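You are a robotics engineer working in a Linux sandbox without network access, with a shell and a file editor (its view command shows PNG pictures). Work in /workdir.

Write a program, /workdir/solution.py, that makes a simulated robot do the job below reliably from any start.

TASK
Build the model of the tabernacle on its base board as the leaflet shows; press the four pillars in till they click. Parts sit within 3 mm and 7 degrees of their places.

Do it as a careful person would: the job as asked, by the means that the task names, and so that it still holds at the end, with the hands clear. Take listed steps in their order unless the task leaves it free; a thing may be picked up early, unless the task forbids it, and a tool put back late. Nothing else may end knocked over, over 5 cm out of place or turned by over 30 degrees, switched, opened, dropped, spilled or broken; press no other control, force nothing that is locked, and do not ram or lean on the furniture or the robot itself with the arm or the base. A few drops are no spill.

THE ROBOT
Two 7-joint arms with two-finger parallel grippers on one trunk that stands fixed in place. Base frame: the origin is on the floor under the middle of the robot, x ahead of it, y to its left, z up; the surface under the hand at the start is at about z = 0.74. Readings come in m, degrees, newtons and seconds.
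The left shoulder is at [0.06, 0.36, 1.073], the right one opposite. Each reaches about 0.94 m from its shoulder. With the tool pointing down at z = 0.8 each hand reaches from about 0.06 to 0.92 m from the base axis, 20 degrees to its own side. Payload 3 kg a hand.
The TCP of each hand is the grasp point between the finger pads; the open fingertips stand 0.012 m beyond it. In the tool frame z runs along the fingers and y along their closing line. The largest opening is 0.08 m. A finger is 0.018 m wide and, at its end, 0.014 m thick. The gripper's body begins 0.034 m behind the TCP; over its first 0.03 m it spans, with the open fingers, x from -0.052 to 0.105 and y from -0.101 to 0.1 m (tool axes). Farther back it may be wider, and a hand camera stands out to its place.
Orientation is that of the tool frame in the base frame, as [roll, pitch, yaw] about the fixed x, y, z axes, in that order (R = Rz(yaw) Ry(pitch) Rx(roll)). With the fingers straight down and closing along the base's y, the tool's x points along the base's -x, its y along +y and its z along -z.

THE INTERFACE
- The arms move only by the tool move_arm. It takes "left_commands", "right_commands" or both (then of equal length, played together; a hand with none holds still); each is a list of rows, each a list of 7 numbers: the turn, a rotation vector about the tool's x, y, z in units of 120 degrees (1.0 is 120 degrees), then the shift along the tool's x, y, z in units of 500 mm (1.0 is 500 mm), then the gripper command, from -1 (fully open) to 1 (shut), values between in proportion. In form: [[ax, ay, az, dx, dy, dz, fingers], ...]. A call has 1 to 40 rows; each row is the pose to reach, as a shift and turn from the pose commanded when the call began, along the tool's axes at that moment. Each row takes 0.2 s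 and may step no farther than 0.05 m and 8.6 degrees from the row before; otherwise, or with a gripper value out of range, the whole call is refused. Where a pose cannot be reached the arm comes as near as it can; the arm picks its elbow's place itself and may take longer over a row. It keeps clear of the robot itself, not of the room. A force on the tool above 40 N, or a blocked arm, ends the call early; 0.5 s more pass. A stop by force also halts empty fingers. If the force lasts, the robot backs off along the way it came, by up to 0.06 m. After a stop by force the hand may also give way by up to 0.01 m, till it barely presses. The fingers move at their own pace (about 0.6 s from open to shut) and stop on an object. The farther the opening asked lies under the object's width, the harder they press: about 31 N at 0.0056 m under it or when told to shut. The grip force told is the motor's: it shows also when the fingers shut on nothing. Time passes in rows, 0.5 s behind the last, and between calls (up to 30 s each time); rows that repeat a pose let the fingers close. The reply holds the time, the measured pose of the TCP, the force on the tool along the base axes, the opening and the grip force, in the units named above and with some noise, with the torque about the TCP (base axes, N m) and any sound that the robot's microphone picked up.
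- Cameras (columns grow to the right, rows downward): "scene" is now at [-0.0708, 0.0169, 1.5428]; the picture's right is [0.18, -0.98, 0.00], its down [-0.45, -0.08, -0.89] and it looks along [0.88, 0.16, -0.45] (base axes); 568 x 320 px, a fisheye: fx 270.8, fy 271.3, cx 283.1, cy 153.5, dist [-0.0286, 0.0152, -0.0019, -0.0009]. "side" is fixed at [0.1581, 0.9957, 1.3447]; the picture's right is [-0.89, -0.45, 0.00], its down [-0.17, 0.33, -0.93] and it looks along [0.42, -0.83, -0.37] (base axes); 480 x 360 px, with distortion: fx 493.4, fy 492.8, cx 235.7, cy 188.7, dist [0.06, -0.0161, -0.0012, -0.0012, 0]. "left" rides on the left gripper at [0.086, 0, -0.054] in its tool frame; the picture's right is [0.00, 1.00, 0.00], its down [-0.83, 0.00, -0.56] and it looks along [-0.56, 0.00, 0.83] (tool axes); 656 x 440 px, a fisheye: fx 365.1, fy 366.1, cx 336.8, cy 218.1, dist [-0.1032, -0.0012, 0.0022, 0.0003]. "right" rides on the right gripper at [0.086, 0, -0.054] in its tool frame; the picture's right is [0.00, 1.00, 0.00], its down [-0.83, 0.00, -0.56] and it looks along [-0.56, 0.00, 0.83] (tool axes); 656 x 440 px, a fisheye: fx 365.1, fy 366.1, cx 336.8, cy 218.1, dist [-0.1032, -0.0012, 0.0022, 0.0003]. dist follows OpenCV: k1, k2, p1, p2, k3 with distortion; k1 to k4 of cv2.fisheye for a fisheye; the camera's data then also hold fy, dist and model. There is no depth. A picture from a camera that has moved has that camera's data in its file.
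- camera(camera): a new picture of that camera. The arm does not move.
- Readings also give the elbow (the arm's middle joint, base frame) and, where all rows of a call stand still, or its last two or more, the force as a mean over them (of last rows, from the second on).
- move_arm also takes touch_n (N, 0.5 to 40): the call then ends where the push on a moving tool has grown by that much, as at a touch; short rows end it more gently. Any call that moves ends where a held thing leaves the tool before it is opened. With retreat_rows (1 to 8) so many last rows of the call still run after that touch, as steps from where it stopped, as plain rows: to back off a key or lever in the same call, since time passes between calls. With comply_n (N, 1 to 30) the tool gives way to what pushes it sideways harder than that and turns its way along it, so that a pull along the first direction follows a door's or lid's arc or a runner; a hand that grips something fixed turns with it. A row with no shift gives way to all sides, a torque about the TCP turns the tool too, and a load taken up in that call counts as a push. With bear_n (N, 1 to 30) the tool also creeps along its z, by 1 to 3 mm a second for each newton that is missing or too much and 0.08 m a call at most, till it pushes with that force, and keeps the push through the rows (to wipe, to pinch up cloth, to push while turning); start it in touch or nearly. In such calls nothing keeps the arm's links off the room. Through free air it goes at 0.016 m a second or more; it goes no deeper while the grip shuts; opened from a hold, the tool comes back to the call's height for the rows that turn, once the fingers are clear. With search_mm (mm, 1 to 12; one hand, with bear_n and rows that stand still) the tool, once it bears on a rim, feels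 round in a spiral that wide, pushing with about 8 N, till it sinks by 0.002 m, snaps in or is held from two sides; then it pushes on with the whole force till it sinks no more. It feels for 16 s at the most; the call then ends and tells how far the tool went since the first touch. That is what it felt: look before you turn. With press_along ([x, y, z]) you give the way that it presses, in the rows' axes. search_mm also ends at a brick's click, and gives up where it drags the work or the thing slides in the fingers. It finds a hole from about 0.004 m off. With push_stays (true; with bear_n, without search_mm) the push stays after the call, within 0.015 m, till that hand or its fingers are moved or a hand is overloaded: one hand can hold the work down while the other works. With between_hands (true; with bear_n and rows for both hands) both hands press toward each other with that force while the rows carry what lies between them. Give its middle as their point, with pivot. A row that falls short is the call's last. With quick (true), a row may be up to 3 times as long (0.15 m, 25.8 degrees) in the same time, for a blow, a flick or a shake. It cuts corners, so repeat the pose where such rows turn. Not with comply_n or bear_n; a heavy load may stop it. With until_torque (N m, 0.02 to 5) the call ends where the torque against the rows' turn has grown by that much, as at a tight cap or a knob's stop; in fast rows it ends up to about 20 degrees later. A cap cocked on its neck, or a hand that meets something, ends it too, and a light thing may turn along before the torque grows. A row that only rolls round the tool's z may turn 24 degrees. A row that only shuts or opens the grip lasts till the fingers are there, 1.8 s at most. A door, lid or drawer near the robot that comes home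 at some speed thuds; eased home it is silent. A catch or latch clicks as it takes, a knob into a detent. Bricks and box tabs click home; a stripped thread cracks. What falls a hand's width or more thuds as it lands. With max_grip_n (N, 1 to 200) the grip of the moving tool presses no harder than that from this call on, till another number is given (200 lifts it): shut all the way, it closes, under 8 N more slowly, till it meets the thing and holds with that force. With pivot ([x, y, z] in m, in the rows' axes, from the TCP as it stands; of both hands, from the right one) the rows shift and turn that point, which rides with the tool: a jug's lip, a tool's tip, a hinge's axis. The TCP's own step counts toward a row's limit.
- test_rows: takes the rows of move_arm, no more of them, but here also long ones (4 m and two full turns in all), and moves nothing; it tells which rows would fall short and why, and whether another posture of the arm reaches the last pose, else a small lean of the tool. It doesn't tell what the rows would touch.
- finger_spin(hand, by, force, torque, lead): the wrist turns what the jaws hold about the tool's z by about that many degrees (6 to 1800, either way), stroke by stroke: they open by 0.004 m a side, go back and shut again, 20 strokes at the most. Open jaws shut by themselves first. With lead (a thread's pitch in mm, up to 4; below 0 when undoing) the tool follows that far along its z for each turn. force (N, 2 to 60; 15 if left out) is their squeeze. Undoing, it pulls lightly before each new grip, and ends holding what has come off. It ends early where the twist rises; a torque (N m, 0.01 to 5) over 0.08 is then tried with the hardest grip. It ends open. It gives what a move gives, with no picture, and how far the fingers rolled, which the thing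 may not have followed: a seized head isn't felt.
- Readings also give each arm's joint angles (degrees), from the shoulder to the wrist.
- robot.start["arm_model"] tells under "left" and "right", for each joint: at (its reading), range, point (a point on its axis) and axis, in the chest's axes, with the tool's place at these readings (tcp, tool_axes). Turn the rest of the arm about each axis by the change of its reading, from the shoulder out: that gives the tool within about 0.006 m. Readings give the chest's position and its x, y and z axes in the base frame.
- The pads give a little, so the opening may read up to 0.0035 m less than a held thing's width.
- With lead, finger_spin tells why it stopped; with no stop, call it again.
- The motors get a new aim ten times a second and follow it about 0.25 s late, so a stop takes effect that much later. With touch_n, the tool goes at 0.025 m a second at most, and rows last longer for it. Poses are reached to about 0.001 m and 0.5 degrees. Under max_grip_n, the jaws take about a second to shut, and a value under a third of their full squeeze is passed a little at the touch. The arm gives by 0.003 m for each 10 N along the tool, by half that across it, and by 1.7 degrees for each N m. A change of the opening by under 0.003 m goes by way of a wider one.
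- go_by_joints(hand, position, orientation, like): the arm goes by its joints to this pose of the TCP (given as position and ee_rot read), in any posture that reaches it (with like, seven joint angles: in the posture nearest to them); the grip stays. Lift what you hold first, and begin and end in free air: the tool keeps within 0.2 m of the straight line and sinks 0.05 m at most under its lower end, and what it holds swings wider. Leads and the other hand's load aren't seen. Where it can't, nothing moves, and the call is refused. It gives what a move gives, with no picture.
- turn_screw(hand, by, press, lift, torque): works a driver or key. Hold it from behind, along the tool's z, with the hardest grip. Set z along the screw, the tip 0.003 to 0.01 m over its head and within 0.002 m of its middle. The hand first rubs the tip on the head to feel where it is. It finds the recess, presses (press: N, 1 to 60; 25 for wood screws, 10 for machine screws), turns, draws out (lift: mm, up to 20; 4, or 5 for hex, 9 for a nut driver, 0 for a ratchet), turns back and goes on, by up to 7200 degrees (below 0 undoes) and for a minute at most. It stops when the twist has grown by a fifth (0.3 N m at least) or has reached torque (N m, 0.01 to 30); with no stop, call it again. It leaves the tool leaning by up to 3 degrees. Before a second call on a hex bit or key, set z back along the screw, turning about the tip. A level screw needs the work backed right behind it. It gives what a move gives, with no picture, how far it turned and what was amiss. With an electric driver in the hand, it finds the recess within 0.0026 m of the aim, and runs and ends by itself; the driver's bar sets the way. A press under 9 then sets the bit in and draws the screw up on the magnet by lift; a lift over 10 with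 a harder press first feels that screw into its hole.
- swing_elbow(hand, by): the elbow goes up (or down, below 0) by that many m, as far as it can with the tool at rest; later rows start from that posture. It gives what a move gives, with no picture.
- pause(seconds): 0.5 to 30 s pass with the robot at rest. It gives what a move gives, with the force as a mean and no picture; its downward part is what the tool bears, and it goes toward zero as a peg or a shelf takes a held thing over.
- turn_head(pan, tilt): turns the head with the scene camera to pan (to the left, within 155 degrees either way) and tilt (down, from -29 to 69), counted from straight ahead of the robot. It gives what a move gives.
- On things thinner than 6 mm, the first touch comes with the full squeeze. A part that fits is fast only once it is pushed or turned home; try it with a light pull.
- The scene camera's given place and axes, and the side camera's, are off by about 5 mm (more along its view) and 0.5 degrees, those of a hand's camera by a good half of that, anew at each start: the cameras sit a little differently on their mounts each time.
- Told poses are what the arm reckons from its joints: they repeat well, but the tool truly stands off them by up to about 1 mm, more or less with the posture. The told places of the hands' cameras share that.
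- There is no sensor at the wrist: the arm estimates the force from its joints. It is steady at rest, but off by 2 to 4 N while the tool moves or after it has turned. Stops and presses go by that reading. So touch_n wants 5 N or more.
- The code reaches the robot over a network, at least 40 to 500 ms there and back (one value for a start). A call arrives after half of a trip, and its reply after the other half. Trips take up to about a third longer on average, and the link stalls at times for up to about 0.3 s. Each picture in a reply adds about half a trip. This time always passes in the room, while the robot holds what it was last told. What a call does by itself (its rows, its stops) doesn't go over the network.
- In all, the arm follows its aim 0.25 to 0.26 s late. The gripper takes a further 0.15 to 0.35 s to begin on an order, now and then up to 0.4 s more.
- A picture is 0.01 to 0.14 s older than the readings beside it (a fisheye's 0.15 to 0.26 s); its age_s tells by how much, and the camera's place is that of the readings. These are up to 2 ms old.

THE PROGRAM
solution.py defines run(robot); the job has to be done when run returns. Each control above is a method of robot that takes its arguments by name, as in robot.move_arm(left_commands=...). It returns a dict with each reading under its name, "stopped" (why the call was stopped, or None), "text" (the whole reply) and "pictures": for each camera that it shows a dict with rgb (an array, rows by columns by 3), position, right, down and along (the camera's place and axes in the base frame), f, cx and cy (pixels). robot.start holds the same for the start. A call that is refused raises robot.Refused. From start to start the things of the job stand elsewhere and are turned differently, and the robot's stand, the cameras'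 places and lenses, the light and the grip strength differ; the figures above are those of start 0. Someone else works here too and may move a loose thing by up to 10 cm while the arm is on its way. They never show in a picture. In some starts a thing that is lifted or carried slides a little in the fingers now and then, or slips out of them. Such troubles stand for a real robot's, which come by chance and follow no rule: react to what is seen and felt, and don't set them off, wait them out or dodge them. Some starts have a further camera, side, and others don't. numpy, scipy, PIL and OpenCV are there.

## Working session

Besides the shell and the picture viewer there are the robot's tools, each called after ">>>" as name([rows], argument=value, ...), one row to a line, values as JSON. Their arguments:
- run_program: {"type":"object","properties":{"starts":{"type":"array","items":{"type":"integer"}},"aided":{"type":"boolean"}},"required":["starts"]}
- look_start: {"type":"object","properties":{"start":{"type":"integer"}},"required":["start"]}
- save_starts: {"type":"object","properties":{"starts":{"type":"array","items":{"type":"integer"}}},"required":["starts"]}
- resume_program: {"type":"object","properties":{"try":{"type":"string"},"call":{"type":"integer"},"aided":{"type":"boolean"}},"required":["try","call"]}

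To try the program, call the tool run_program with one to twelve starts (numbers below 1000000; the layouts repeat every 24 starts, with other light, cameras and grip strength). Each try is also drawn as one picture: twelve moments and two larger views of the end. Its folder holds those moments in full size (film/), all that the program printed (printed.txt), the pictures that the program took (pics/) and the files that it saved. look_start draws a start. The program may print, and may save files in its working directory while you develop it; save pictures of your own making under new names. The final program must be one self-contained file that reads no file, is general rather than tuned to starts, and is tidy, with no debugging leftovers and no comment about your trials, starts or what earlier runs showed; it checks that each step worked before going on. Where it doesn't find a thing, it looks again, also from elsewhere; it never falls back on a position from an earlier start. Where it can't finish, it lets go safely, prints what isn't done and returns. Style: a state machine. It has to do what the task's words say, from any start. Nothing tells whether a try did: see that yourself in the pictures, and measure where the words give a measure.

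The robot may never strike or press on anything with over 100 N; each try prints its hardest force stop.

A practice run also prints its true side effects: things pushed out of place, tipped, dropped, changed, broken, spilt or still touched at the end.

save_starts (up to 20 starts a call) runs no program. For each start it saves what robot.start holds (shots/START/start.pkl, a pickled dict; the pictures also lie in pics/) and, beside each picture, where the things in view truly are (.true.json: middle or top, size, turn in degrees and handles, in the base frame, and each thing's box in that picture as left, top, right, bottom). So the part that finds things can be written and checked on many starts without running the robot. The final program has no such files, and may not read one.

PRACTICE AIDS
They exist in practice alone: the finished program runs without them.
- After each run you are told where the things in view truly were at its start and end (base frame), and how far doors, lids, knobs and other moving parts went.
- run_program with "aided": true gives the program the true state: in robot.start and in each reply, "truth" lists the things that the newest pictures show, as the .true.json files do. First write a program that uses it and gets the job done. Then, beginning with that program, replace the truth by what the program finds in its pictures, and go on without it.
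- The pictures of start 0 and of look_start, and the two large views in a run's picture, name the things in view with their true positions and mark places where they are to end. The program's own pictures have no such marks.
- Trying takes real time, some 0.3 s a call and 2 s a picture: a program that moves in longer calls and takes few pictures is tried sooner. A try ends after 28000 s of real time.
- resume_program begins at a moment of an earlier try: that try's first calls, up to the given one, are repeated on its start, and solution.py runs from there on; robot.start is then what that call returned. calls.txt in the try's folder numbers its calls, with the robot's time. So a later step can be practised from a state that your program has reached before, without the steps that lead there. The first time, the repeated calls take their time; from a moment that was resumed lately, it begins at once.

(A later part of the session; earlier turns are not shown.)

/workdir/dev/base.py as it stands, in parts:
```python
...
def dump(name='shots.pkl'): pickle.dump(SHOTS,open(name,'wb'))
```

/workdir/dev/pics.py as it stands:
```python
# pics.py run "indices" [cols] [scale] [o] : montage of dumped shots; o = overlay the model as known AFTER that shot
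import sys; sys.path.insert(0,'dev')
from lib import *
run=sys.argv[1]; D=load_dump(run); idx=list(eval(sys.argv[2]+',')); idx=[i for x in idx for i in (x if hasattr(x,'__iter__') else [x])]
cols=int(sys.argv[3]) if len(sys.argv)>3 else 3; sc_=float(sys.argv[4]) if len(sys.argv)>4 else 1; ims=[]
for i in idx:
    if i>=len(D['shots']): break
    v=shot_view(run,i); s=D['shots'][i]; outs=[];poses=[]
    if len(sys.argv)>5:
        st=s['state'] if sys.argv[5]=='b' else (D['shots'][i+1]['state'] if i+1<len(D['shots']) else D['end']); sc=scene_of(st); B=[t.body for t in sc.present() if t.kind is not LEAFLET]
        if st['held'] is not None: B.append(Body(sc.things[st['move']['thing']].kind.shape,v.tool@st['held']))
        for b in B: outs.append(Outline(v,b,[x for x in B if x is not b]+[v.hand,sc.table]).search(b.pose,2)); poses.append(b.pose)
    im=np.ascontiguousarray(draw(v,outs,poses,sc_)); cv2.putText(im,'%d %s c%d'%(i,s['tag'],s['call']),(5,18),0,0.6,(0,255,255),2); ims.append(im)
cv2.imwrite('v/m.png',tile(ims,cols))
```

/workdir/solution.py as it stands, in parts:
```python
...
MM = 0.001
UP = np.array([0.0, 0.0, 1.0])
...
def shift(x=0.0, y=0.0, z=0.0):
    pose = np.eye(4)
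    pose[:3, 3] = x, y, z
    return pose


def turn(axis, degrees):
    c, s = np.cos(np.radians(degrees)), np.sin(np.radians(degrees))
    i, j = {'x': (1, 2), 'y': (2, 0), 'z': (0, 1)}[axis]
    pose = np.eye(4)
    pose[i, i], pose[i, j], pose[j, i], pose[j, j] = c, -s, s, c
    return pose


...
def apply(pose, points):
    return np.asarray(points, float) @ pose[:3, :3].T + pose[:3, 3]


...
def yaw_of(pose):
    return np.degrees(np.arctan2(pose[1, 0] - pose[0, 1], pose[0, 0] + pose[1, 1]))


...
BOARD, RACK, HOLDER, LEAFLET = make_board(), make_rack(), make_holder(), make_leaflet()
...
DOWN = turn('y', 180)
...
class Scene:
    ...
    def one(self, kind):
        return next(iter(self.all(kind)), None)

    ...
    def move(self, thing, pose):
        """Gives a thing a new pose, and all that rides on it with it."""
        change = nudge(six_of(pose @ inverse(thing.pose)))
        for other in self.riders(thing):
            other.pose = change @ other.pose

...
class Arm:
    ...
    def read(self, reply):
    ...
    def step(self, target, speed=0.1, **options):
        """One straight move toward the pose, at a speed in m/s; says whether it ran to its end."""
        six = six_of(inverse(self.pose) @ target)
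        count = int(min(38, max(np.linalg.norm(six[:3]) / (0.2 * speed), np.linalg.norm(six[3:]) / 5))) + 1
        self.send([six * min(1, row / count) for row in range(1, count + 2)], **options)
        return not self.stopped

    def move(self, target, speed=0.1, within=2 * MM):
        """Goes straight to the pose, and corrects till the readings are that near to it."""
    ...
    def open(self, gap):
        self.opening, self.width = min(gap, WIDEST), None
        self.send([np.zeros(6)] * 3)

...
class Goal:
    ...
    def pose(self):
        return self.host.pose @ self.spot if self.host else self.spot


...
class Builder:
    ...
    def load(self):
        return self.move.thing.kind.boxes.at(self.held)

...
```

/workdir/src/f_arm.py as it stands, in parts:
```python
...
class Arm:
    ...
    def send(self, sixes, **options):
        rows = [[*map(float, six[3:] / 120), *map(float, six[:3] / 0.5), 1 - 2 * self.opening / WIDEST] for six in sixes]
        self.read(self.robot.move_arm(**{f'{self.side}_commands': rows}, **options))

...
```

```bash
cd /workdir && export OMP_NUM_THREADS=1 OPENBLAS_NUM_THREADS=1; tail -5 /tmp/bash_jobs.1000/21319b86bf50/stdout; python3 dev/lg.py 019_start4 0 900 | cut -c1-300;  python3 dev/lg.py 019_start4 830 905 f | cut -c1-330
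```

```text
19 NO:altar NO:foot r0/0 r0/0 r5/0 r0/0 [HOLDER 20,37] (grate r25/6) r0/1 r0/0 r20/2 [BOARD -42,0] r5/0 r0/0 r0/0 r0/0 r5/1 r0/1 l0/1 l0/1 l5/1 [RACK -121,-15] r5/3 r0/0 [RACK 121,15] 69s
20 r20/4 r0/1 [HOLDER 37,19] r25/3 r0/0 r0/0 r5/0 r0/4 r10/4 r30/5 [BOARD -42,0] r5/0 r0/0 r5/0 r0/0 r0/1 r0/1 l0/1 l0/1 l0/1 l20/4 l0/0 20s
21 r0/0 r0/1 r0/0 r0/0 (ark r20/4) r5/0 r5/1 (grate r18/12) r0/1 [HOLDER -23,35] r0/0 r5/1 [BOARD -42,0] r5/0 r0/0 r0/0 r0/0 [RACK -58,6] r5/1 r0/1 l0/1 l0/1 l5/2 [RACK -114,12] r5/2 r0/0 [RACK 172,-18] 47s
22 r10/0 r0/1 [HOLDER 16,39] r30/4 r5/0 r0/0 r0/0 r0/1 r15/2 (lid r5/7) r0/0 r5/0 r0/0 r0/0 r0/0 [RACK -32,-5] r5/2 r0/1 l5/1 l0/1 l10/3 [RACK -114,-19] r5/2 r0/0 [RACK 146,25] 41s
23 r0/0 r0/1 r5/1 r5/0 r15/1 (lamp r0/7) r0/0 (grate r15/4) r0/1 r10/1 (lid r25/9) r10/1 [BOARD -42,0] r10/0 r0/0 r0/0 r0/0 [RACK -38,5] r10/3 r5/1 l10/1 l5/1 [RACK -114,14] r5/1 r15/3 r10/1 [RACK 152,-19] 11s

564 right pillar seat cost 0.0 slant 0 <call 594 touch heard: snap> [0.7 0.4 0]
599 left short wall SLIDE cost 2.9 slant 0
620 right short wall seat cost 3.2 slant 10 [0.4 0.6 -0.1]
658 right long wall seat cost 1.7 slant 0 [0 0.6 0]
695 left end wall seat cost 1.0 slant 5 [1.1 0.2 1.]
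748 left short wall seat cost 0.9 slant 0 [0.8 -0.1 1.1]
784 left long wall seat cost 4.2 slant 15 [0.8 -0.3 0.2]
823 left purple veil SLIDE cost 3.6 slant 0
843 right red screen seat cost 2.3 slant 10 <call 879 touch heard: pop> <call 880 touch heard: snap> <call 881 touch heard: pop> [1.2 0.4 0.5]
885 right purple veil seat cost 0.1 slant 5 !!SETBACK the purple veil is not where it was SEARCH890

SLIDE 838 |p37 panel rack r16 q0.89 [0.6 0.4 -0.3] [0 0 -0.1 0 0] n542;
CHOOSE 843 => right red screen seat cost 2.3 slant 10 open 14/22 at [672.1 136.1 746.5] to [757. -215.7 774.8] (0s);
APPROACH 843 |p38 panel rack r12 q0.92 [0.9 1.6 -0.2] [0 0.2 0.1 -0.1 0] n394; red screen r12 q0.77 [0.2 -0.1 -0.2] [0.1 0 -0.1 -0.1 0] n124;
GRASP 852 |p39 panel rack r6 q0.86 [-0.4 0.1 0.1] [0 0 0.1 0 0] n323; red screen r6 q0.77 [-0.1 -0.3 -0.2] [-0.2 0 -0.1 0.1 0] n136; shut 13.2 for 14.0;
CARRY 861 |p40 B r6 q0.78 [-2.3 1.4 -0.3] [0 0.1 0.2 -0.2 0] n219; red screen hand r5 q0.64 [0.3 0.7 -0.2] [-0.1 -0.6 0.2 0 0] n110; red screen hand r20 q0.72 [-0.1 0.7 -0.8] [0 0 0.2 0 0] n113;
ALIGN 867 |p41 B r6 q0.81 [0.2 0.1 -0.3] [0 0 0 -0.2 0] n278; red screen hand r5 q0.66 [-0.7 0.8 -0.2] [0.1 -0.2 0.4 0 0] n76; red screen hand r20 q0.66 [-1. 0.8 0.1] [0.1 -0.3 0.3 0 0] n76;
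INSERT 874 call 879 move_arm touch heard: pop; call 880 move_arm touch heard: snap; call 881 move_arm touch heard: pop; feel -> [1.2 0.4 0.5] F [-0.4 0.4 0.2] gap 13.2;
RELEASE 881
CHECK 883 |p42 B r6 q0.74 [0 -0.2 -0.1] [0 0.1 0 -0.1 0] n225; red screen r6 q0.83 [0.8 0.1 0.1] [-0.2 0.1 0.2 0 0] n117;
CHOOSE 885 => right purple veil seat cost 0.1 slant 5 open 14/36 at [638. 140.6 745.6] to [751.7 -73.9 773.9] (0s);
APPROACH 885 |p43 panel rack r12 q0.92 [0.4 0.1 0.1] [0 0 -0.2 -0.1 0] n602; purple veil r12 q0.11 [-0.1 0 0] [-0.4 0 0.1 0 0] n128; SETBACK the purple veil is not where it was;
SEARCH 890 |p44 |p45 locate share 0.55; locate share 0.21; locate share -0.02; panel rack r10 q0.93 [4.2 -0.8 0.7] [0 0.1 0.7 0 0] n699;
CHOOSE 901 => right purple veil seat cost 0.1 slant 5 open 14/36 at [637. 138.8 745.4] to [751.7 -73.9 773.9] (0s);
APPROACH 901 |p46 panel rack r12 q0.92 [1.3 1.8 0.4] [0 0 0 -0.1 0] n602; purple veil r12 q0.10 [-0.1 0 0] [-0.5 0 0.1 0 0] n130; SETBACK the purple veil is not where it was;
```

View /workdir/runs/019_start4/film.png

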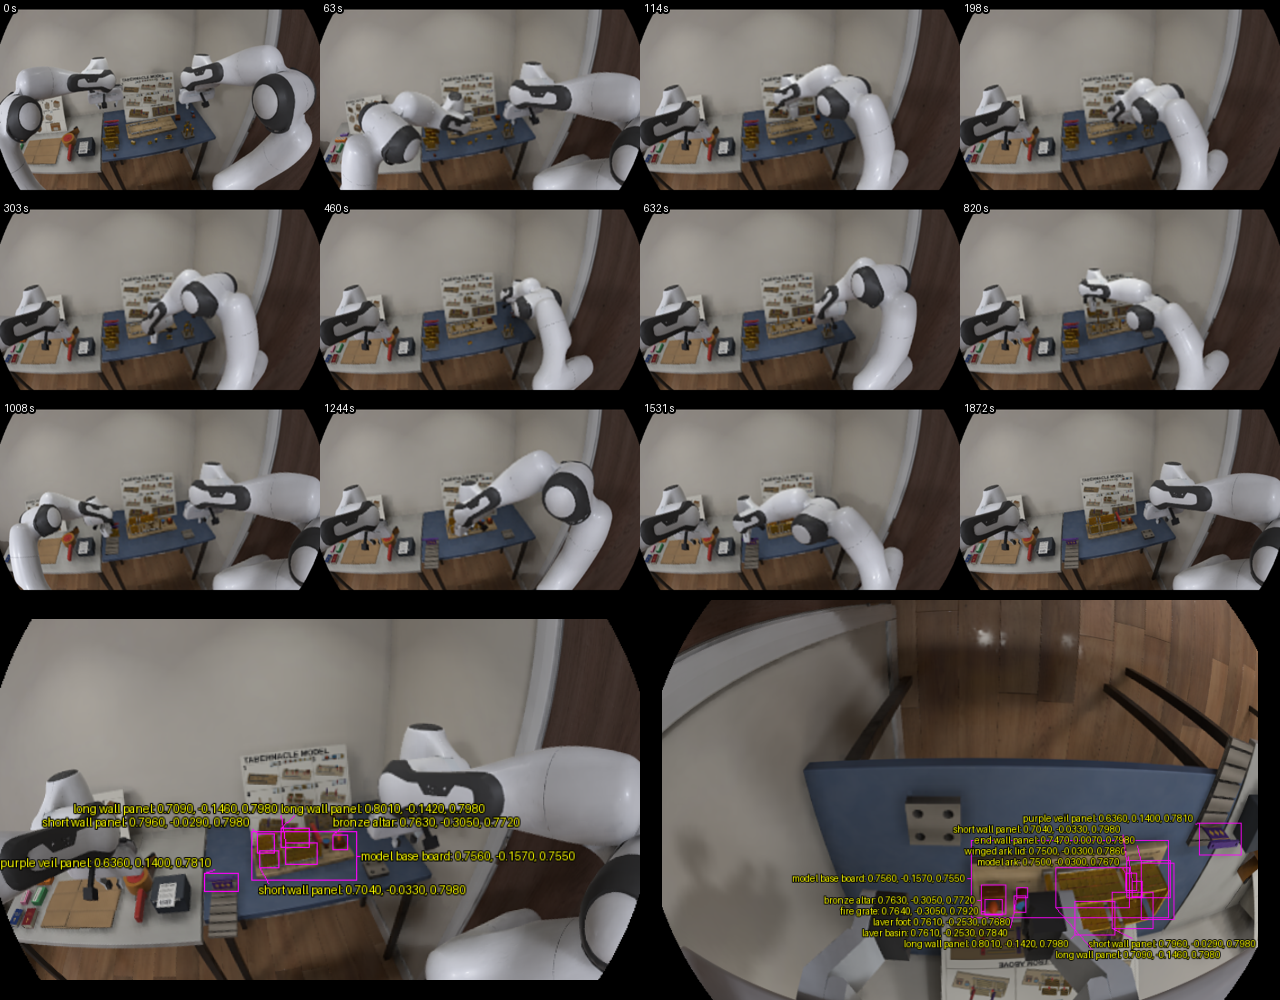

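```bash
cd /workdir && export OMP_NUM_THREADS=1 OPENBLAS_NUM_THREADS=1; sed -n '310,322p' runs/019_start4/calls.txt | cut -c1-300; grep -n "^87[5-9]\|^88[0-3]" runs/019_start4/calls.txt | cut -c1-400; python3 dev/pics.py 019_start4 "40,41,42,43" 2 1.3 o
```

```text
310 414.3 s camera
311 415.5 s move_arm
312 417.1 s move_arm
313 418.2 s pause
314 418.3 s camera
315 419.5 s move_arm
316 420.5 s move_arm
317 421.6 s move_arm
318 422.6 s move_arm
319 424.4 s move_arm
320 425.6 s move_arm
321 426.7 s go_by_joints
322 428.8 s go_by_joints
875:875 1107.7 s move_arm
876:876 1108.7 s move_arm
877:877 1109.7 s move_arm
878:878 1110.8 s move_arm
879:879 1113.4 s move_arm
880:880 1114.8 s move_arm
881:881 1116.2 s move_arm
882:882 1117.8 s move_arm
883:883 1119.3 s move_arm
```

View /workdir/v/m.png

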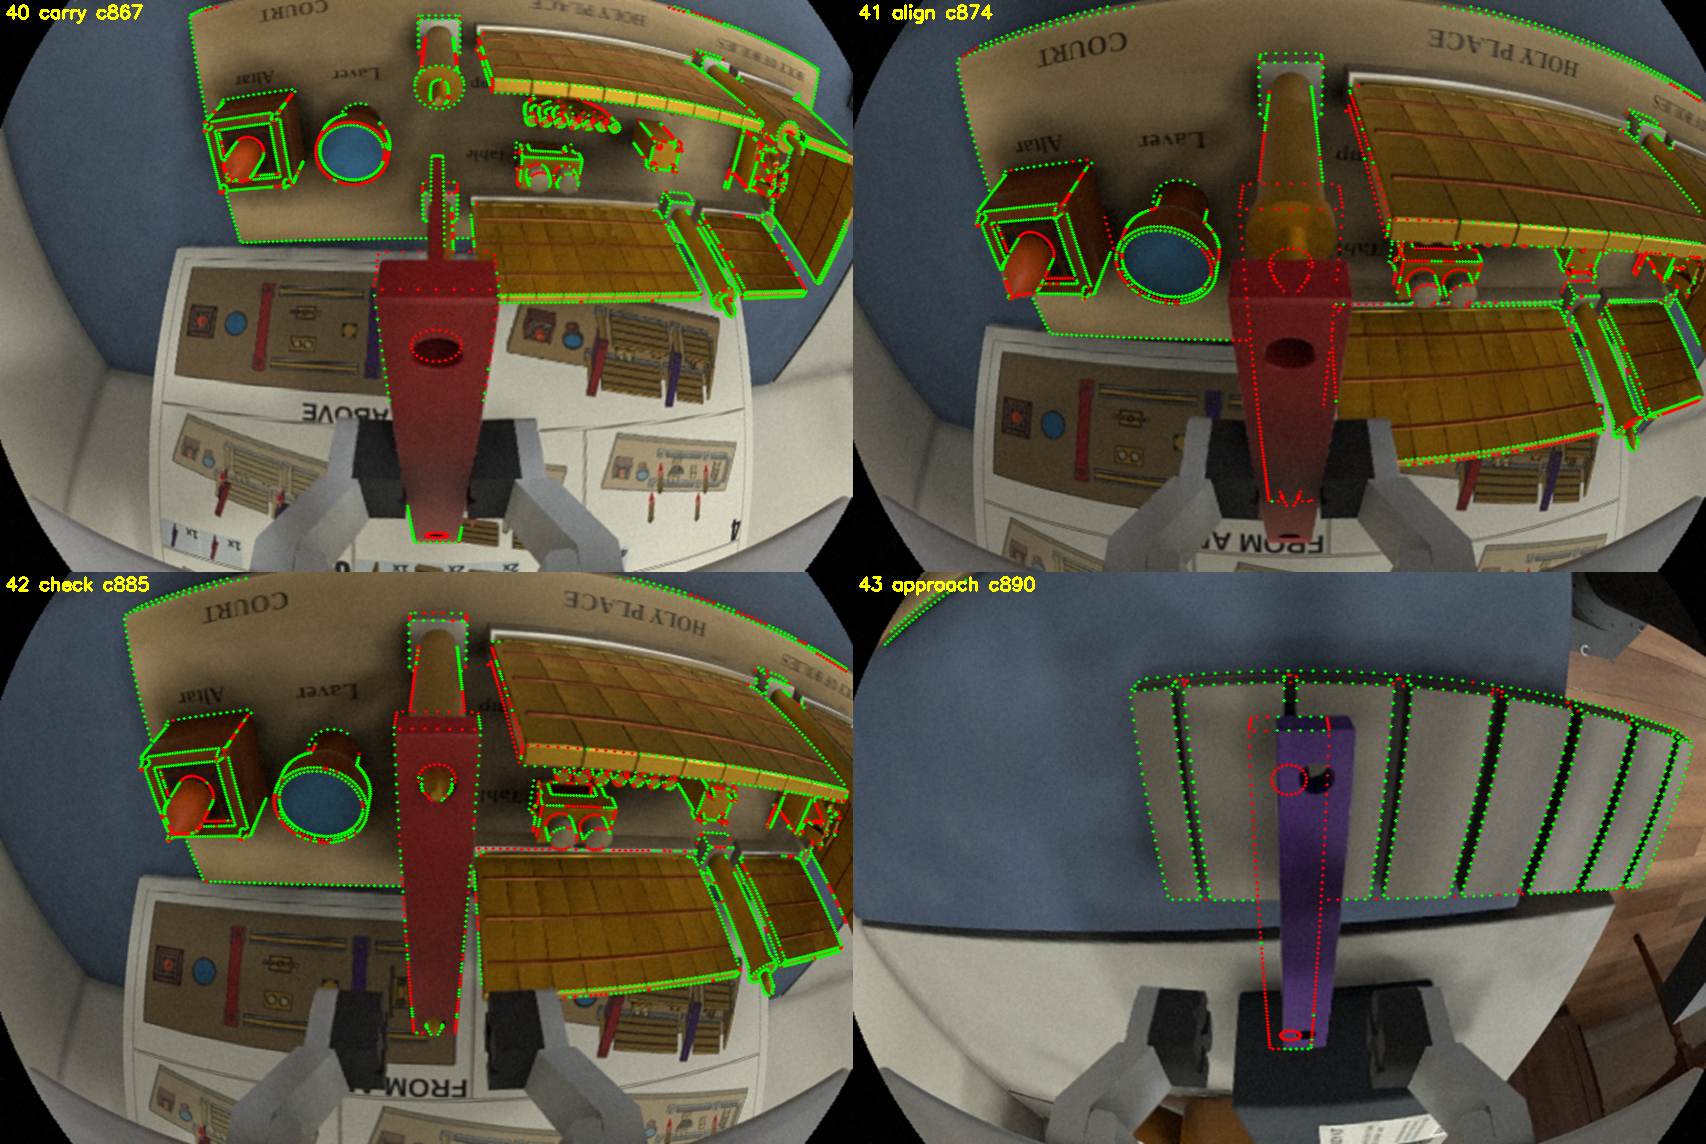

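```bash
cd /workdir && export OMP_NUM_THREADS=1 OPENBLAS_NUM_THREADS=1; cat > dev/build.py <<'E'
# build.py [dev [run call [experiment.py]]]
import sys,glob,pickle,base64
src=''.join(open(f).read() for f in sorted(glob.glob('/workdir/src/*.py')))
if len(sys.argv)>1:
    res=None
    if len(sys.argv)>3:
        d=pickle.load(open('/workdir/runs/'+sys.argv[2]+'/dump.pkl','rb'))['ckpt']; c=max(k for k in d if k<=int(sys.argv[3]))
        res=(c,base64.b64encode(pickle.dumps(d[c])).decode()); print('resume at call',c)
    src+='\nRESUME=%r\n'%(res,)+open('/workdir/dev/wrap.py').read()
    if len(sys.argv)>4: src+='\n'+open(sys.argv[4]).read()+'\nBuilder.run=experiment\n'
open('/workdir/solution.py','w').write(src); compile(src,'s','exec')
E
cat > dev/x1.py <<'E'
def experiment(b):
    b._state='exp'; arm=b.right; sc=b.scene; board=sc.one(BOARD)
    def show(tag,ref):
        rep=arm.robot.pause(seconds=0.5); arm.read(rep)
        print(tag,(arm.pose-ref)[:3,3]*1e3,arm.force,arm.sounds); arm.sounds.clear()
    arm.move(shift(z=0.02)@arm.pose); arm.open(0)
    R=arm.pose.copy()
    for v in (-46,46):
        top=apply(board.pose,[0.058,v*MM*33/46,0.1043])
        T=turn('z',yaw_of(R@DOWN))@DOWN; T[:3,3]=top+UP*0.012
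        arm.move(shift(z=0.02)@T); arm.move(shift(z=0.002)@T,0.03,0.3*MM); show('above',T)
        for d in (-0.5,-1.5,-2.5,-3.5,-5):
            arm.step(shift(z=d*MM)@T,0.01); show('press %.1f'%d,T)
        arm.step(shift(z=0.02)@T,0.03); show('up',T)
    # lateral push on the near inner pillar's capital
    cap=apply(board.pose,[-0.082,-0.046,0.0183+0.084])
    T=turn('z',yaw_of(R@DOWN))@DOWN; T[:3,3]=cap+UP*0.012; ax=T[:3,0]*np.sign(T[0,0])
    arm.move(shift(*-ax*0.016+UP*0.03)@T); arm.move(shift(*-ax*0.016)@T,0.03,0.3*MM); show('beside',T)
    for d in np.arange(-12.5,-7,0.5):
        arm.move(shift(*ax*d*MM)@T,0.01,5*MM); show('push %.1f'%d,T)
    arm.step(shift(*-ax*0.016)@T,0.01); show('back',T)
    arm.step(shift(*-ax*0.016+UP*0.02)@T,0.03); T=shift(*T[:3,1]*0.007+UP*0.0075)@T
    arm.move(shift(z=0.01)@T,0.03);arm.move(shift(z=0.002)@T,0.03,0.3*MM); show('above pin',T)
    for d in (-0.5,-1.5,-2.5,-3.5,-5):
        arm.step(shift(z=d*MM)@T,0.01); show('press %.1f'%d,T)
    arm.step(shift(z=0.02)@T,0.03); show('up',T)
E
python3 dev/build.py dev 019_start4 885 dev/x1.py
```

```text
resume at call 885
```

>>> resume_program(try="019_start4", call=885)

```text
start 4: the program ran to its end; ended at 1221 s after 85 calls; force stops 0; side effects: none; picture: runs/020_start4/film.png
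truly, at the start (base frame, m): model base board middle [0.756, -0.157, 0.755], turned -87.0 degrees; model ark middle [0.623, -0.259, 0.752], turned 168.0 degrees; winged ark lid middle [0.603, -0.118, 0.753], turned 15.0 degrees; incense altar middle [0.611, -0.163, 0.757], turned 75.0 degrees; showbread table middle [0.628, -0.008, 0.756], turned 56.0 degrees; seven-branched lampstand middle [0.705, -0.427, 0.764], turned -96.0 degrees; laver foot middle [0.545, 0.126, 0.753], turned 84.0 degrees; laver basin middle [0.842, -0.535, 0.749], turned -110.0 degrees; bronze altar middle [0.804, -0.385, 0.757], turned -13.0 degrees; fire grate middle [0.79, -0.523, 0.754], turned -98.0 degrees; end wall panel middle [0.677, 0.138, 0.783], turned -93.0 degrees; short wall panel middle [0.607, 0.142, 0.783], turned -93.0 degrees; short wall panel middle [0.712, 0.136, 0.783], turned -93.0 degrees; long wall panel middle [0.642, 0.14, 0.783], turned -93.0 degrees; long wall panel middle [0.747, 0.134, 0.783], turned -93.0 degrees; purple veil panel middle [0.782, 0.132, 0.78], turned -93.0 degrees
truly, at the end (base frame, m): model base board middle [0.756, -0.156, 0.755], turned -87.0 degrees; model ark middle [0.75, -0.03, 0.767], turned 93.0 degrees; winged ark lid middle [0.75, -0.03, 0.786], turned 93.0 degrees; incense altar middle [0.754, -0.105, 0.772], turned 93.0 degrees; showbread table middle [0.776, -0.159, 0.771], turned -87.0 degrees; seven-branched lampstand middle [0.736, -0.162, 0.779], turned -87.0 degrees; laver foot middle [0.761, -0.253, 0.768], turned 40.0 degrees; laver basin middle [0.761, -0.253, 0.784], turned -134.0 degrees; bronze altar middle [0.763, -0.305, 0.772], turned 3.0 degrees; fire grate middle [0.764, -0.305, 0.792], turned -87.0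 degrees; end wall panel middle [0.748, 0.007, 0.798], turned -177.0 degrees; short wall panel middle [0.796, -0.029, 0.798], turned -87.0 degrees; short wall panel middle [0.704, -0.033, 0.798], turned -88.0 degrees; long wall panel middle [0.801, -0.142, 0.798], turned -87.0 degrees; long wall panel middle [0.709, -0.146, 0.798], turned -88.0 degrees; purple veil panel middle [0.637, 0.141, 0.781], turned -94.0 degrees
above [ 0.4 -0.4  1.8] [ 0.1  0.1 -1.7] set()
press -0.5 [ 0.  -0.4  0.6] [-0.4 -0.6  1.6] set()
press -1.5 [ 0.2 -0.2  0.6] [-0.2 -1.   4.3] {'pop'}
press -2.5 [0.3 0.  0.6] [-2.  -2.1  9.4] set()
press -3.5 [0.6 0.  0.7] [-4.6 -3.1 16.2] {'snap'}
press -5.0 [0.6 0.3 0.7] [-6.2 -4.  26.8] set()
up [-1.7  0.2  3.9] [ 0.5 -0.3  0.1] {'pop'}
above [ 0.9 -0.2  1.9] [ 0.  -2.1 -1.1] set()
press -0.5 [-0.3 -0.4  0.6] [ 0.3 -2.4  1.5] {'pop'}
press -1.5 [-0.2 -0.3  0.7] [-0.8 -2.2  5.6] {'snap'}
press -2.5 [-0.  -0.2  0.7] [-3.  -2.9 10.5] {'pop'}
press -3.5 [0.7 0.3 0.8] [-5.3 -3.8 16.4] set()
press -5.0 [1.1 0.1 0.8] [-8.  -3.4 25.2] set()
up [-1.5 -0.6  3.2] [-0.2 -1.  -1.8] set()
beside [-16.2  -0.7  -0. ] [-0.5 -1.8 -1.1] set()
push -12.5 [-12.3  -0.7   0.1] [-0.7 -2.  -0.9] set()
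push -12.0 [-12.3  -0.7   0.1] [-1.  -1.9 -0.9] set()
push -11.5 [-11.3  -0.8   0.2] [-1.3 -2.2 -1.4] set()
push -11.0 [-10.8  -0.5  -0.3] [-0.5 -1.5 -1. ] {'pop'}
push -10.5 [-10.8  -0.5  -0.3] [-0.6 -1.3 -0.7] set()
push -10.0 [-9.6 -1.1 -0. ] [-0.2 -1.6  0. ] set()
push -9.5 [-9.5 -0.1 -0.2] [-0.5 -1.9 -0.1] set()
push -9.0 [-8.5 -0.  -0.1] [-1.1 -1.2 -0.4] set()
push -8.5 [-8.6 -1.2 -0.2] [-0.3 -0.6 -0.4] set()
push -8.0 [-8.6 -0.1  1. ] [-0.3 -1.4 -0.3] set()
push -7.5 [-6.9 -0.4 -0.4] [-0.6 -1.7 -0.3] set()
back [-15.9  -1.3  -0.1] [ 0.3 -2.3  0.6] set()
above pin [0.4 0.2 1.7] [-0.9 -1.1 -0.5] set()
press -0.5 [-0.7 -0.3 -0. ] [-0.7 -1.7  0. ] set()
press -1.5 [-0.6 -0.4 -0.7] [-1.7 -2.8  2.4] {'snap'}
press -2.5 [-0.1 -0.2 -0.8] [-5.7 -4.3  6.5] set()
press -3.5 [-0.1 -0.1 -0.8] [-5.9 -5.4  9.6] set()
press -5.0 [ 0.6  0.3 -0.9] [-8.6 -6.6 18.5] set()
up [-0.1  0.6 10.3] [ 1.1 -1.7 -0.6] set()
calls 970 sim 1221 s real 107 s open seats 1
```

```bash
cd /workdir && grep heard runs/020_start4/log.txt | cut -c1-200; cat runs/0*/log.txt | grep -o "heard.*" | sort | uniq -c; grep -il "pop" runs/0*/printed.txt
```

```text
   call 896 move_arm stopped:  heard: pop
   call 900 move_arm stopped:  heard: snap
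   call 904 move_arm stopped:  heard: pop
   call 912 move_arm stopped:  heard: pop
   call 914 move_arm stopped:  heard: snap, snap
   call 916 move_arm stopped:  heard: pop
   call 934 move_arm stopped:  heard: pop
   call 961 move_arm stopped:  heard: snap
      8 heard: pop
     19 heard: snap
      1 heard: snap, snap
runs/008_start15/printed.txt
runs/020_start4/printed.txt
```

```bash
cd /workdir && export OMP_NUM_THREADS=1 OPENBLAS_NUM_THREADS=1; cat > dev/t17.py <<'E'
import pickle,sys,numpy as np
np.set_printoptions(precision=2,suppress=True,linewidth=200)
S=[]
for r in sys.argv[1:]: S+=pickle.load(open('runs/%s/dump.pkl'%r,'rb'))['steps']
d0=np.array([s[1] for s in S]); d=np.array([s[2] for s in S]); n0=np.linalg.norm(d0[:,:3],axis=1)*1e3; n=np.linalg.norm(d[:,:3],axis=1)*1e3; a=np.linalg.norm(d[:,3:],axis=1)
for lo,hi in ((0,.3),(.3,.5),(.5,.8),(.8,1.5),(1.5,4),(4,15),(15,40),(40,400)):
    m=(n0>lo)&(n0<=hi)
    if m.any(): print(lo,hi,m.sum(),'pos',np.percentile(n[m],[10,50,90]),'xy',np.percentile(np.linalg.norm(d[m,:2],axis=1)*1e3,[50,90]),'ang',np.percentile(a[m],[10,50,90]),'gain',np.median(np.sum(d[m,:3]*d0[m,:3],1)/np.sum(d0[m,:3]**2,1)).round(2))
for s in S[200:226]: print(s[0],s[1]*[1e3,1e3,1e3,1,1,1],s[2]*[1e3,1e3,1e3,1,1,1])
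E
python3 dev/t17.py 018_start{4,12,15}
```

```text
0 0.3 39 pos [0.14 0.28 0.87] xy [0.21 0.56] ang [0.21 0.33 0.44] gain 0.59
0.3 0.5 147 pos [0.32 0.5  0.92] xy [0.43 0.76] ang [0.14 0.34 0.48] gain 0.38
0.5 0.8 286 pos [0.36 0.64 0.96] xy [0.54 0.83] ang [0.11 0.3  0.51] gain -0.37
0.8 1.5 222 pos [0.32 0.68 0.99] xy [0.5  0.83] ang [0.12 0.3  0.45] gain -0.33
1.5 4 81 pos [0.23 0.68 1.65] xy [0.54 0.98] ang [0.   0.28 0.49] gain 0.05
4 15 60 pos [0.28 0.67 1.12] xy [0.59 1.06] ang [0.   0.19 0.44] gain -0.0
15 40 105 pos [0.35 0.6  1.27] xy [0.44 0.82] ang [0.   0.1  0.32] gain 0.0
40 400 26 pos [0.45 0.98 3.69] xy [0.76 1.63] ang [0.   0.15 0.44] gain 0.01
534 [  0.54  -0.59 -50.43  -0.2   -0.28   0.09] [ 0.31 -0.01  0.57  0.3  -0.18  0.1 ]
537 [ 1.01 -0.14  0.69  0.48 -0.2   0.16] [-0.58 -0.12 -0.72 -0.12  0.5  -0.24]
538 [-0.58 -0.12 -0.72 -0.12  0.5  -0.24] [-0.19 -0.12  0.38 -0.02 -0.   -0.24]
539 [-0.19 -0.12  0.38 -0.02 -0.   -0.24] [ 0.12  0.07  0.28 -0.02 -0.    0.26]
541 [-0.24  0.   35.    0.    0.    0.  ] [ 0.2 -0.1  0.   0.   0.   0. ]
547 [-0.23 -0.47 -0.    0.65 -0.16 -0.  ] [-0.18  0.29  0.1   0.15 -0.06 -0.  ]
548 [ -0.13   0.42 -11.47   0.15  -0.06  -0.  ] [ 0.05  0.74 -0.27  0.15 -0.06 -0.  ]
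549 [ 0.05  0.74 -0.27  0.15 -0.06 -0.  ] [-0.41 -0.38  0.72 -0.35  0.04 -0.  ]
550 [-0.41 -0.38  0.72 -0.35  0.04 -0.  ] [ 0.76 -0.3  -0.18  0.15 -0.06 -0.  ]
551 [ 0.76 -0.3  -0.18  0.15 -0.06 -0.  ] [-0.27 -0.33 -0.48  0.15 -0.06 -0.  ]
554 [-0.09 -0.23 -0.84  0.18  0.11 -0.02] [ 0.23  0.6   0.27 -0.32  0.21 -0.02]
555 [ 0.23  0.6   0.27 -0.32  0.21 -0.02] [ 0.04 -0.2   0.16  0.18  0.11 -0.02]
556 [ 0.04 -0.2   0.16  0.18  0.11 -0.02] [ 0.04 -0.2   0.26  0.18  0.11 -0.02]
557 [ 0.04 -0.2   0.26  0.18  0.11 -0.02] [-0.4   0.71 -0.63 -0.42 -0.29 -0.03]
562 [-0.17 -0.52 50.    0.    0.    0.  ] [ 0.49  0.08  0.6   0.1  -0.1  -0.  ]
571 [ 0.73 -0.06  0.    0.03 -0.38 -0.18] [-0.37  0.24  0.5   0.13  0.22  0.32]
572 [ -0.21   0.27 -49.83   0.13   0.22   0.32] [-0.06 -0.41 -0.63  0.23  0.22 -0.18]
575 [ 0.94 -0.26 -0.79  0.2   0.23 -0.23] [-0.07 -0.01  0.31 -0.5  -0.17 -0.23]
576 [-0.07 -0.01  0.31 -0.5  -0.17 -0.23] [-0.07 -0.01  0.31 -0.   -0.27  0.27]
578 [-0.24  0.12 35.    0.    0.    0.  ] [ 0.48 -0.18 -0.7   0.    0.    0.  ]
582 [-0.59 -0.04 -0.    0.35 -0.24 -0.08] [ 0.17  0.12  0.2  -0.15 -0.14 -0.08]
583 [  0.2    0.2  -11.69  -0.15  -0.14  -0.08] [-0.06  0.12  0.8  -0.15 -0.14 -0.08]
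584 [-0.06  0.12  0.8  -0.15 -0.14 -0.08] [-0.19  0.31 -0.19  0.45  0.26 -0.08]
585 [-0.19  0.31 -0.19  0.45  0.26 -0.08] [-0.14  0.18 -0.4  -0.15 -0.15  0.42]
586 [-0.14  0.18 -0.4  -0.15 -0.15  0.42] [ 0.57 -0.19  0.1  -0.15 -0.14 -0.08]
589 [ 0.55  0.08 -0.29 -0.3   0.1  -0.1 ] [-0.34  0.31  0.42  0.1   0.3  -0.1 ]
```

```bash
cd /workdir && export OMP_NUM_THREADS=1 OPENBLAS_NUM_THREADS=1; cat > dev/t18.py <<'E'
import pickle,sys,numpy as np
from scipy.spatial.transform import Rotation as R
np.set_printoptions(precision=2,suppress=True,linewidth=200)
S=pickle.load(open('runs/018_start4/dump.pkl','rb'))['shots']
for s in S[20:48]: print(s['tag'][:5],s['p']*1e3,R.from_matrix(s['R']).as_euler('xyz',degrees=True))
E
python3 dev/t18.py
```

```text
grasp [ 804.3 -384.3  765.2] [-179.8    0.2  167.1]
carry [ 763.6 -306.7  799.1] [-179.8    0.1 -177. ]
align [ 763.2 -306.3  786.8] [-179.6   -1.  -177.6]
check [ 764.5 -305.9  814.6] [-179.8   -0.2 -177.6]
appro [543.5 126.  794.1] [179.9  10.1 179.8]
grasp [545.6 126.4 758.8] [-179.7    9.9  179. ]
carry [ 760.5 -251.9  814.5] [-179.9   10.3  138. ]
align [ 760.5 -252.   781.8] [-179.7   10.   137.6]
align [ 760.2 -252.9  782. ] [-179.7   10.   138.1]
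check [ 760.8 -252.7  809.6] [179.6  10.2 137.9]
appro [627.9  -9.2 796.6] [-179.9   -5.   147.1]
searc [586.2  -9.1 947.5] [180.  -34.1  -0.1]
searc [563.7  -9.2 971.9] [-179.9   -8.9 -179.8]
appro [571.7  69.2 799. ] [-179.9    5.  -119.9]
grasp [571.4  69.9 769.5] [-179.9    5.  -120.3]
carry [ 777.2 -159.2  814.7] [180.    5.2  92.6]
align [ 776.3 -159.4  791.6] [-179.7    5.7   92.8]
align [ 776.5 -160.   791.5] [-179.6    5.5   93.1]
check [ 776.5 -160.4  814.2] [-179.7    5.1   93. ]
appro [ 611.2 -162.8  799. ] [-180.    -0.1 -111. ]
grasp [ 611.6 -161.6  768.7] [-179.9   -0.1 -106. ]
carry [ 754.3 -103.8  804.6] [-179.7    0.1  -87.5]
align [ 753.4 -103.2  791.1] [-179.8    0.4  -87.1]
check [ 754.1 -103.2  818.4] [179.9   0.5 -87.1]
appro [ 622.7 -260.4  793.5] [-179.8  -10.1   78. ]
grasp [ 622.9 -260.   764.5] [180.   -9.8  78. ]
carry [748.8 -30.6 799.3] [-179.9  -10.     2.5]
align [749.7 -30.7 786.5] [179.7  -8.2   3.1]
```

```bash
cd /workdir && cat > dev/x2.py <<'E'
def experiment(b):
    b._state='exp'; arm=b.right
    arm.move(shift(-0.03,0,0.03)@arm.pose@turn('z',35))
    def go(six,n,tag):
        out=[]; p0=arm.pose.copy()
        for k in range(n):
            arm.send([np.array(six,float)]*2); e=Rotation.from_matrix(arm.pose[:3,:3]).as_euler('xyz',degrees=True)
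            out.append('%.1f %.1f %.1f|%.1f %.1f %.1f'%(*(arm.pose[:3,3]*1e3)%10,*e%10))
        print(tag,' ; '.join(out))
    print(arm.pose[:3,:3].round(2)*100)
    go([0,0,0,0,0,0],3,'zero'); go([0.0002,0,0,0,0,0],12,'x'); go([0,0,0.0002,0,0,0],8,'z'); go([0,0,0,0.1,0,0],10,'rx'); go([0,0,0,0,0,0.1],8,'rz')
E
python3 dev/build.py dev 019_start4 885 dev/x2.py
```

```text
resume at call 885
```

>>> resume_program(try="019_start4", call=885)

```text
start 4: the program ran to its end; ended at 1163 s after 42 calls; force stops 0; side effects: none; picture: runs/021_start4/film.png
truly, at the start (base frame, m): model base board middle [0.756, -0.157, 0.755], turned -87.0 degrees; model ark middle [0.623, -0.259, 0.752], turned 168.0 degrees; winged ark lid middle [0.603, -0.118, 0.753], turned 15.0 degrees; incense altar middle [0.611, -0.163, 0.757], turned 75.0 degrees; showbread table middle [0.628, -0.008, 0.756], turned 56.0 degrees; seven-branched lampstand middle [0.705, -0.427, 0.764], turned -96.0 degrees; laver foot middle [0.545, 0.126, 0.753], turned 84.0 degrees; laver basin middle [0.842, -0.535, 0.749], turned -110.0 degrees; bronze altar middle [0.804, -0.385, 0.757], turned -13.0 degrees; fire grate middle [0.79, -0.523, 0.754], turned -98.0 degrees; end wall panel middle [0.677, 0.138, 0.783], turned -93.0 degrees; short wall panel middle [0.607, 0.142, 0.783], turned -93.0 degrees; short wall panel middle [0.712, 0.136, 0.783], turned -93.0 degrees; long wall panel middle [0.642, 0.14, 0.783], turned -93.0 degrees; long wall panel middle [0.747, 0.134, 0.783], turned -93.0 degrees; purple veil panel middle [0.782, 0.132, 0.78], turned -93.0 degrees
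truly, at the end (base frame, m): model base board middle [0.756, -0.156, 0.755], turned -87.0 degrees; model ark middle [0.75, -0.03, 0.767], turned 93.0 degrees; winged ark lid middle [0.75, -0.03, 0.786], turned 93.0 degrees; incense altar middle [0.754, -0.105, 0.772], turned 93.0 degrees; showbread table middle [0.776, -0.159, 0.771], turned -87.0 degrees; seven-branched lampstand middle [0.736, -0.162, 0.779], turned -87.0 degrees; laver basin middle [0.761, -0.253, 0.784], turned -134.0 degrees; bronze altar middle [0.763, -0.305, 0.772], turned 3.0 degrees; fire grate middle [0.764, -0.305, 0.792], turned -87.0 degrees; end wall panel middle [0.747, 0.007, 0.798], turned -177.0 degrees; short wall panel middle [0.796, -0.029, 0.798], turned -87.0 degrees; short wall panel middle [0.704, -0.033, 0.798], turned -88.0 degrees; long wall panel middle [0.801, -0.142, 0.798], turned -87.0 degrees; long wall panel middle [0.709, -0.146, 0.798], turned -88.0 degrees; purple veil panel middle [0.637, 0.141, 0.781], turned -94.0 degrees; red door screen middle [0.759, -0.214, 0.81], turned -177.0 degrees
[[-84.  52.  17.]
 [ 53.  85.   1.]
 [-14.  10. -99.]]
zero 8.1 5.5 3.2|4.3 7.9 8.0 ; 8.1 5.5 3.2|4.3 7.9 8.0 ; 8.1 5.5 3.2|4.3 7.9 8.0
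x 8.1 5.5 3.2|4.3 7.9 8.0 ; 8.1 5.5 3.2|4.3 7.9 8.0 ; 8.1 5.5 3.2|4.3 7.9 8.0 ; 8.1 5.5 3.2|4.3 7.9 8.0 ; 8.1 5.5 3.2|4.3 7.9 8.0 ; 7.0 5.9 3.4|4.3 7.9 8.0 ; 7.0 5.9 3.3|4.3 7.9 8.0 ; 7.0 5.9 3.3|4.3 7.9 8.0 ; 7.0 5.9 3.3|4.3 7.9 8.0 ; 7.3 6.8 3.2|4.3 7.9 8.0 ; 6.3 7.2 3.3|4.3 7.9 8.0 ; 6.3 7.1 3.1|4.3 7.9 8.0
z 6.3 7.1 3.1|4.3 7.9 8.0 ; 6.3 7.1 3.1|4.3 7.9 8.0 ; 6.3 7.1 3.1|4.3 7.9 8.0 ; 6.3 7.1 3.1|4.3 7.9 8.0 ; 6.3 7.2 2.2|4.3 7.9 8.0 ; 6.4 7.2 2.3|4.3 7.9 8.0 ; 6.4 7.2 2.2|4.3 7.9 8.0 ; 6.4 7.2 2.3|4.3 7.9 8.0
rx 6.4 7.2 2.2|4.3 7.9 8.0 ; 6.4 7.2 2.2|4.3 7.9 8.0 ; 6.4 7.2 2.2|4.3 7.9 8.0 ; 6.4 7.2 2.2|4.3 7.9 8.0 ; 6.4 7.2 2.2|4.3 7.9 8.0 ; 6.4 7.3 2.2|4.8 8.1 7.5 ; 6.4 7.4 2.3|4.8 8.1 7.5 ; 6.4 7.3 2.3|4.8 8.1 7.5 ; 6.4 7.4 2.3|4.8 8.1 7.5 ; 6.4 7.3 2.3|4.8 8.1 7.5
rz 6.4 7.3 2.3|4.8 8.1 7.5 ; 6.4 7.4 2.3|4.8 8.1 7.5 ; 6.4 7.3 2.3|4.8 8.1 7.5 ; 6.4 7.4 2.3|4.8 8.1 7.5 ; 6.6 7.1 1.9|5.0 7.7 7.2 ; 6.8 7.1 1.9|4.9 7.8 7.2 ; 6.8 7.1 2.0|4.9 7.8 7.2 ; 6.8 7.1 1.9|4.9 7.8 7.2
calls 927 sim 1162 s real 33 s open seats 1
```

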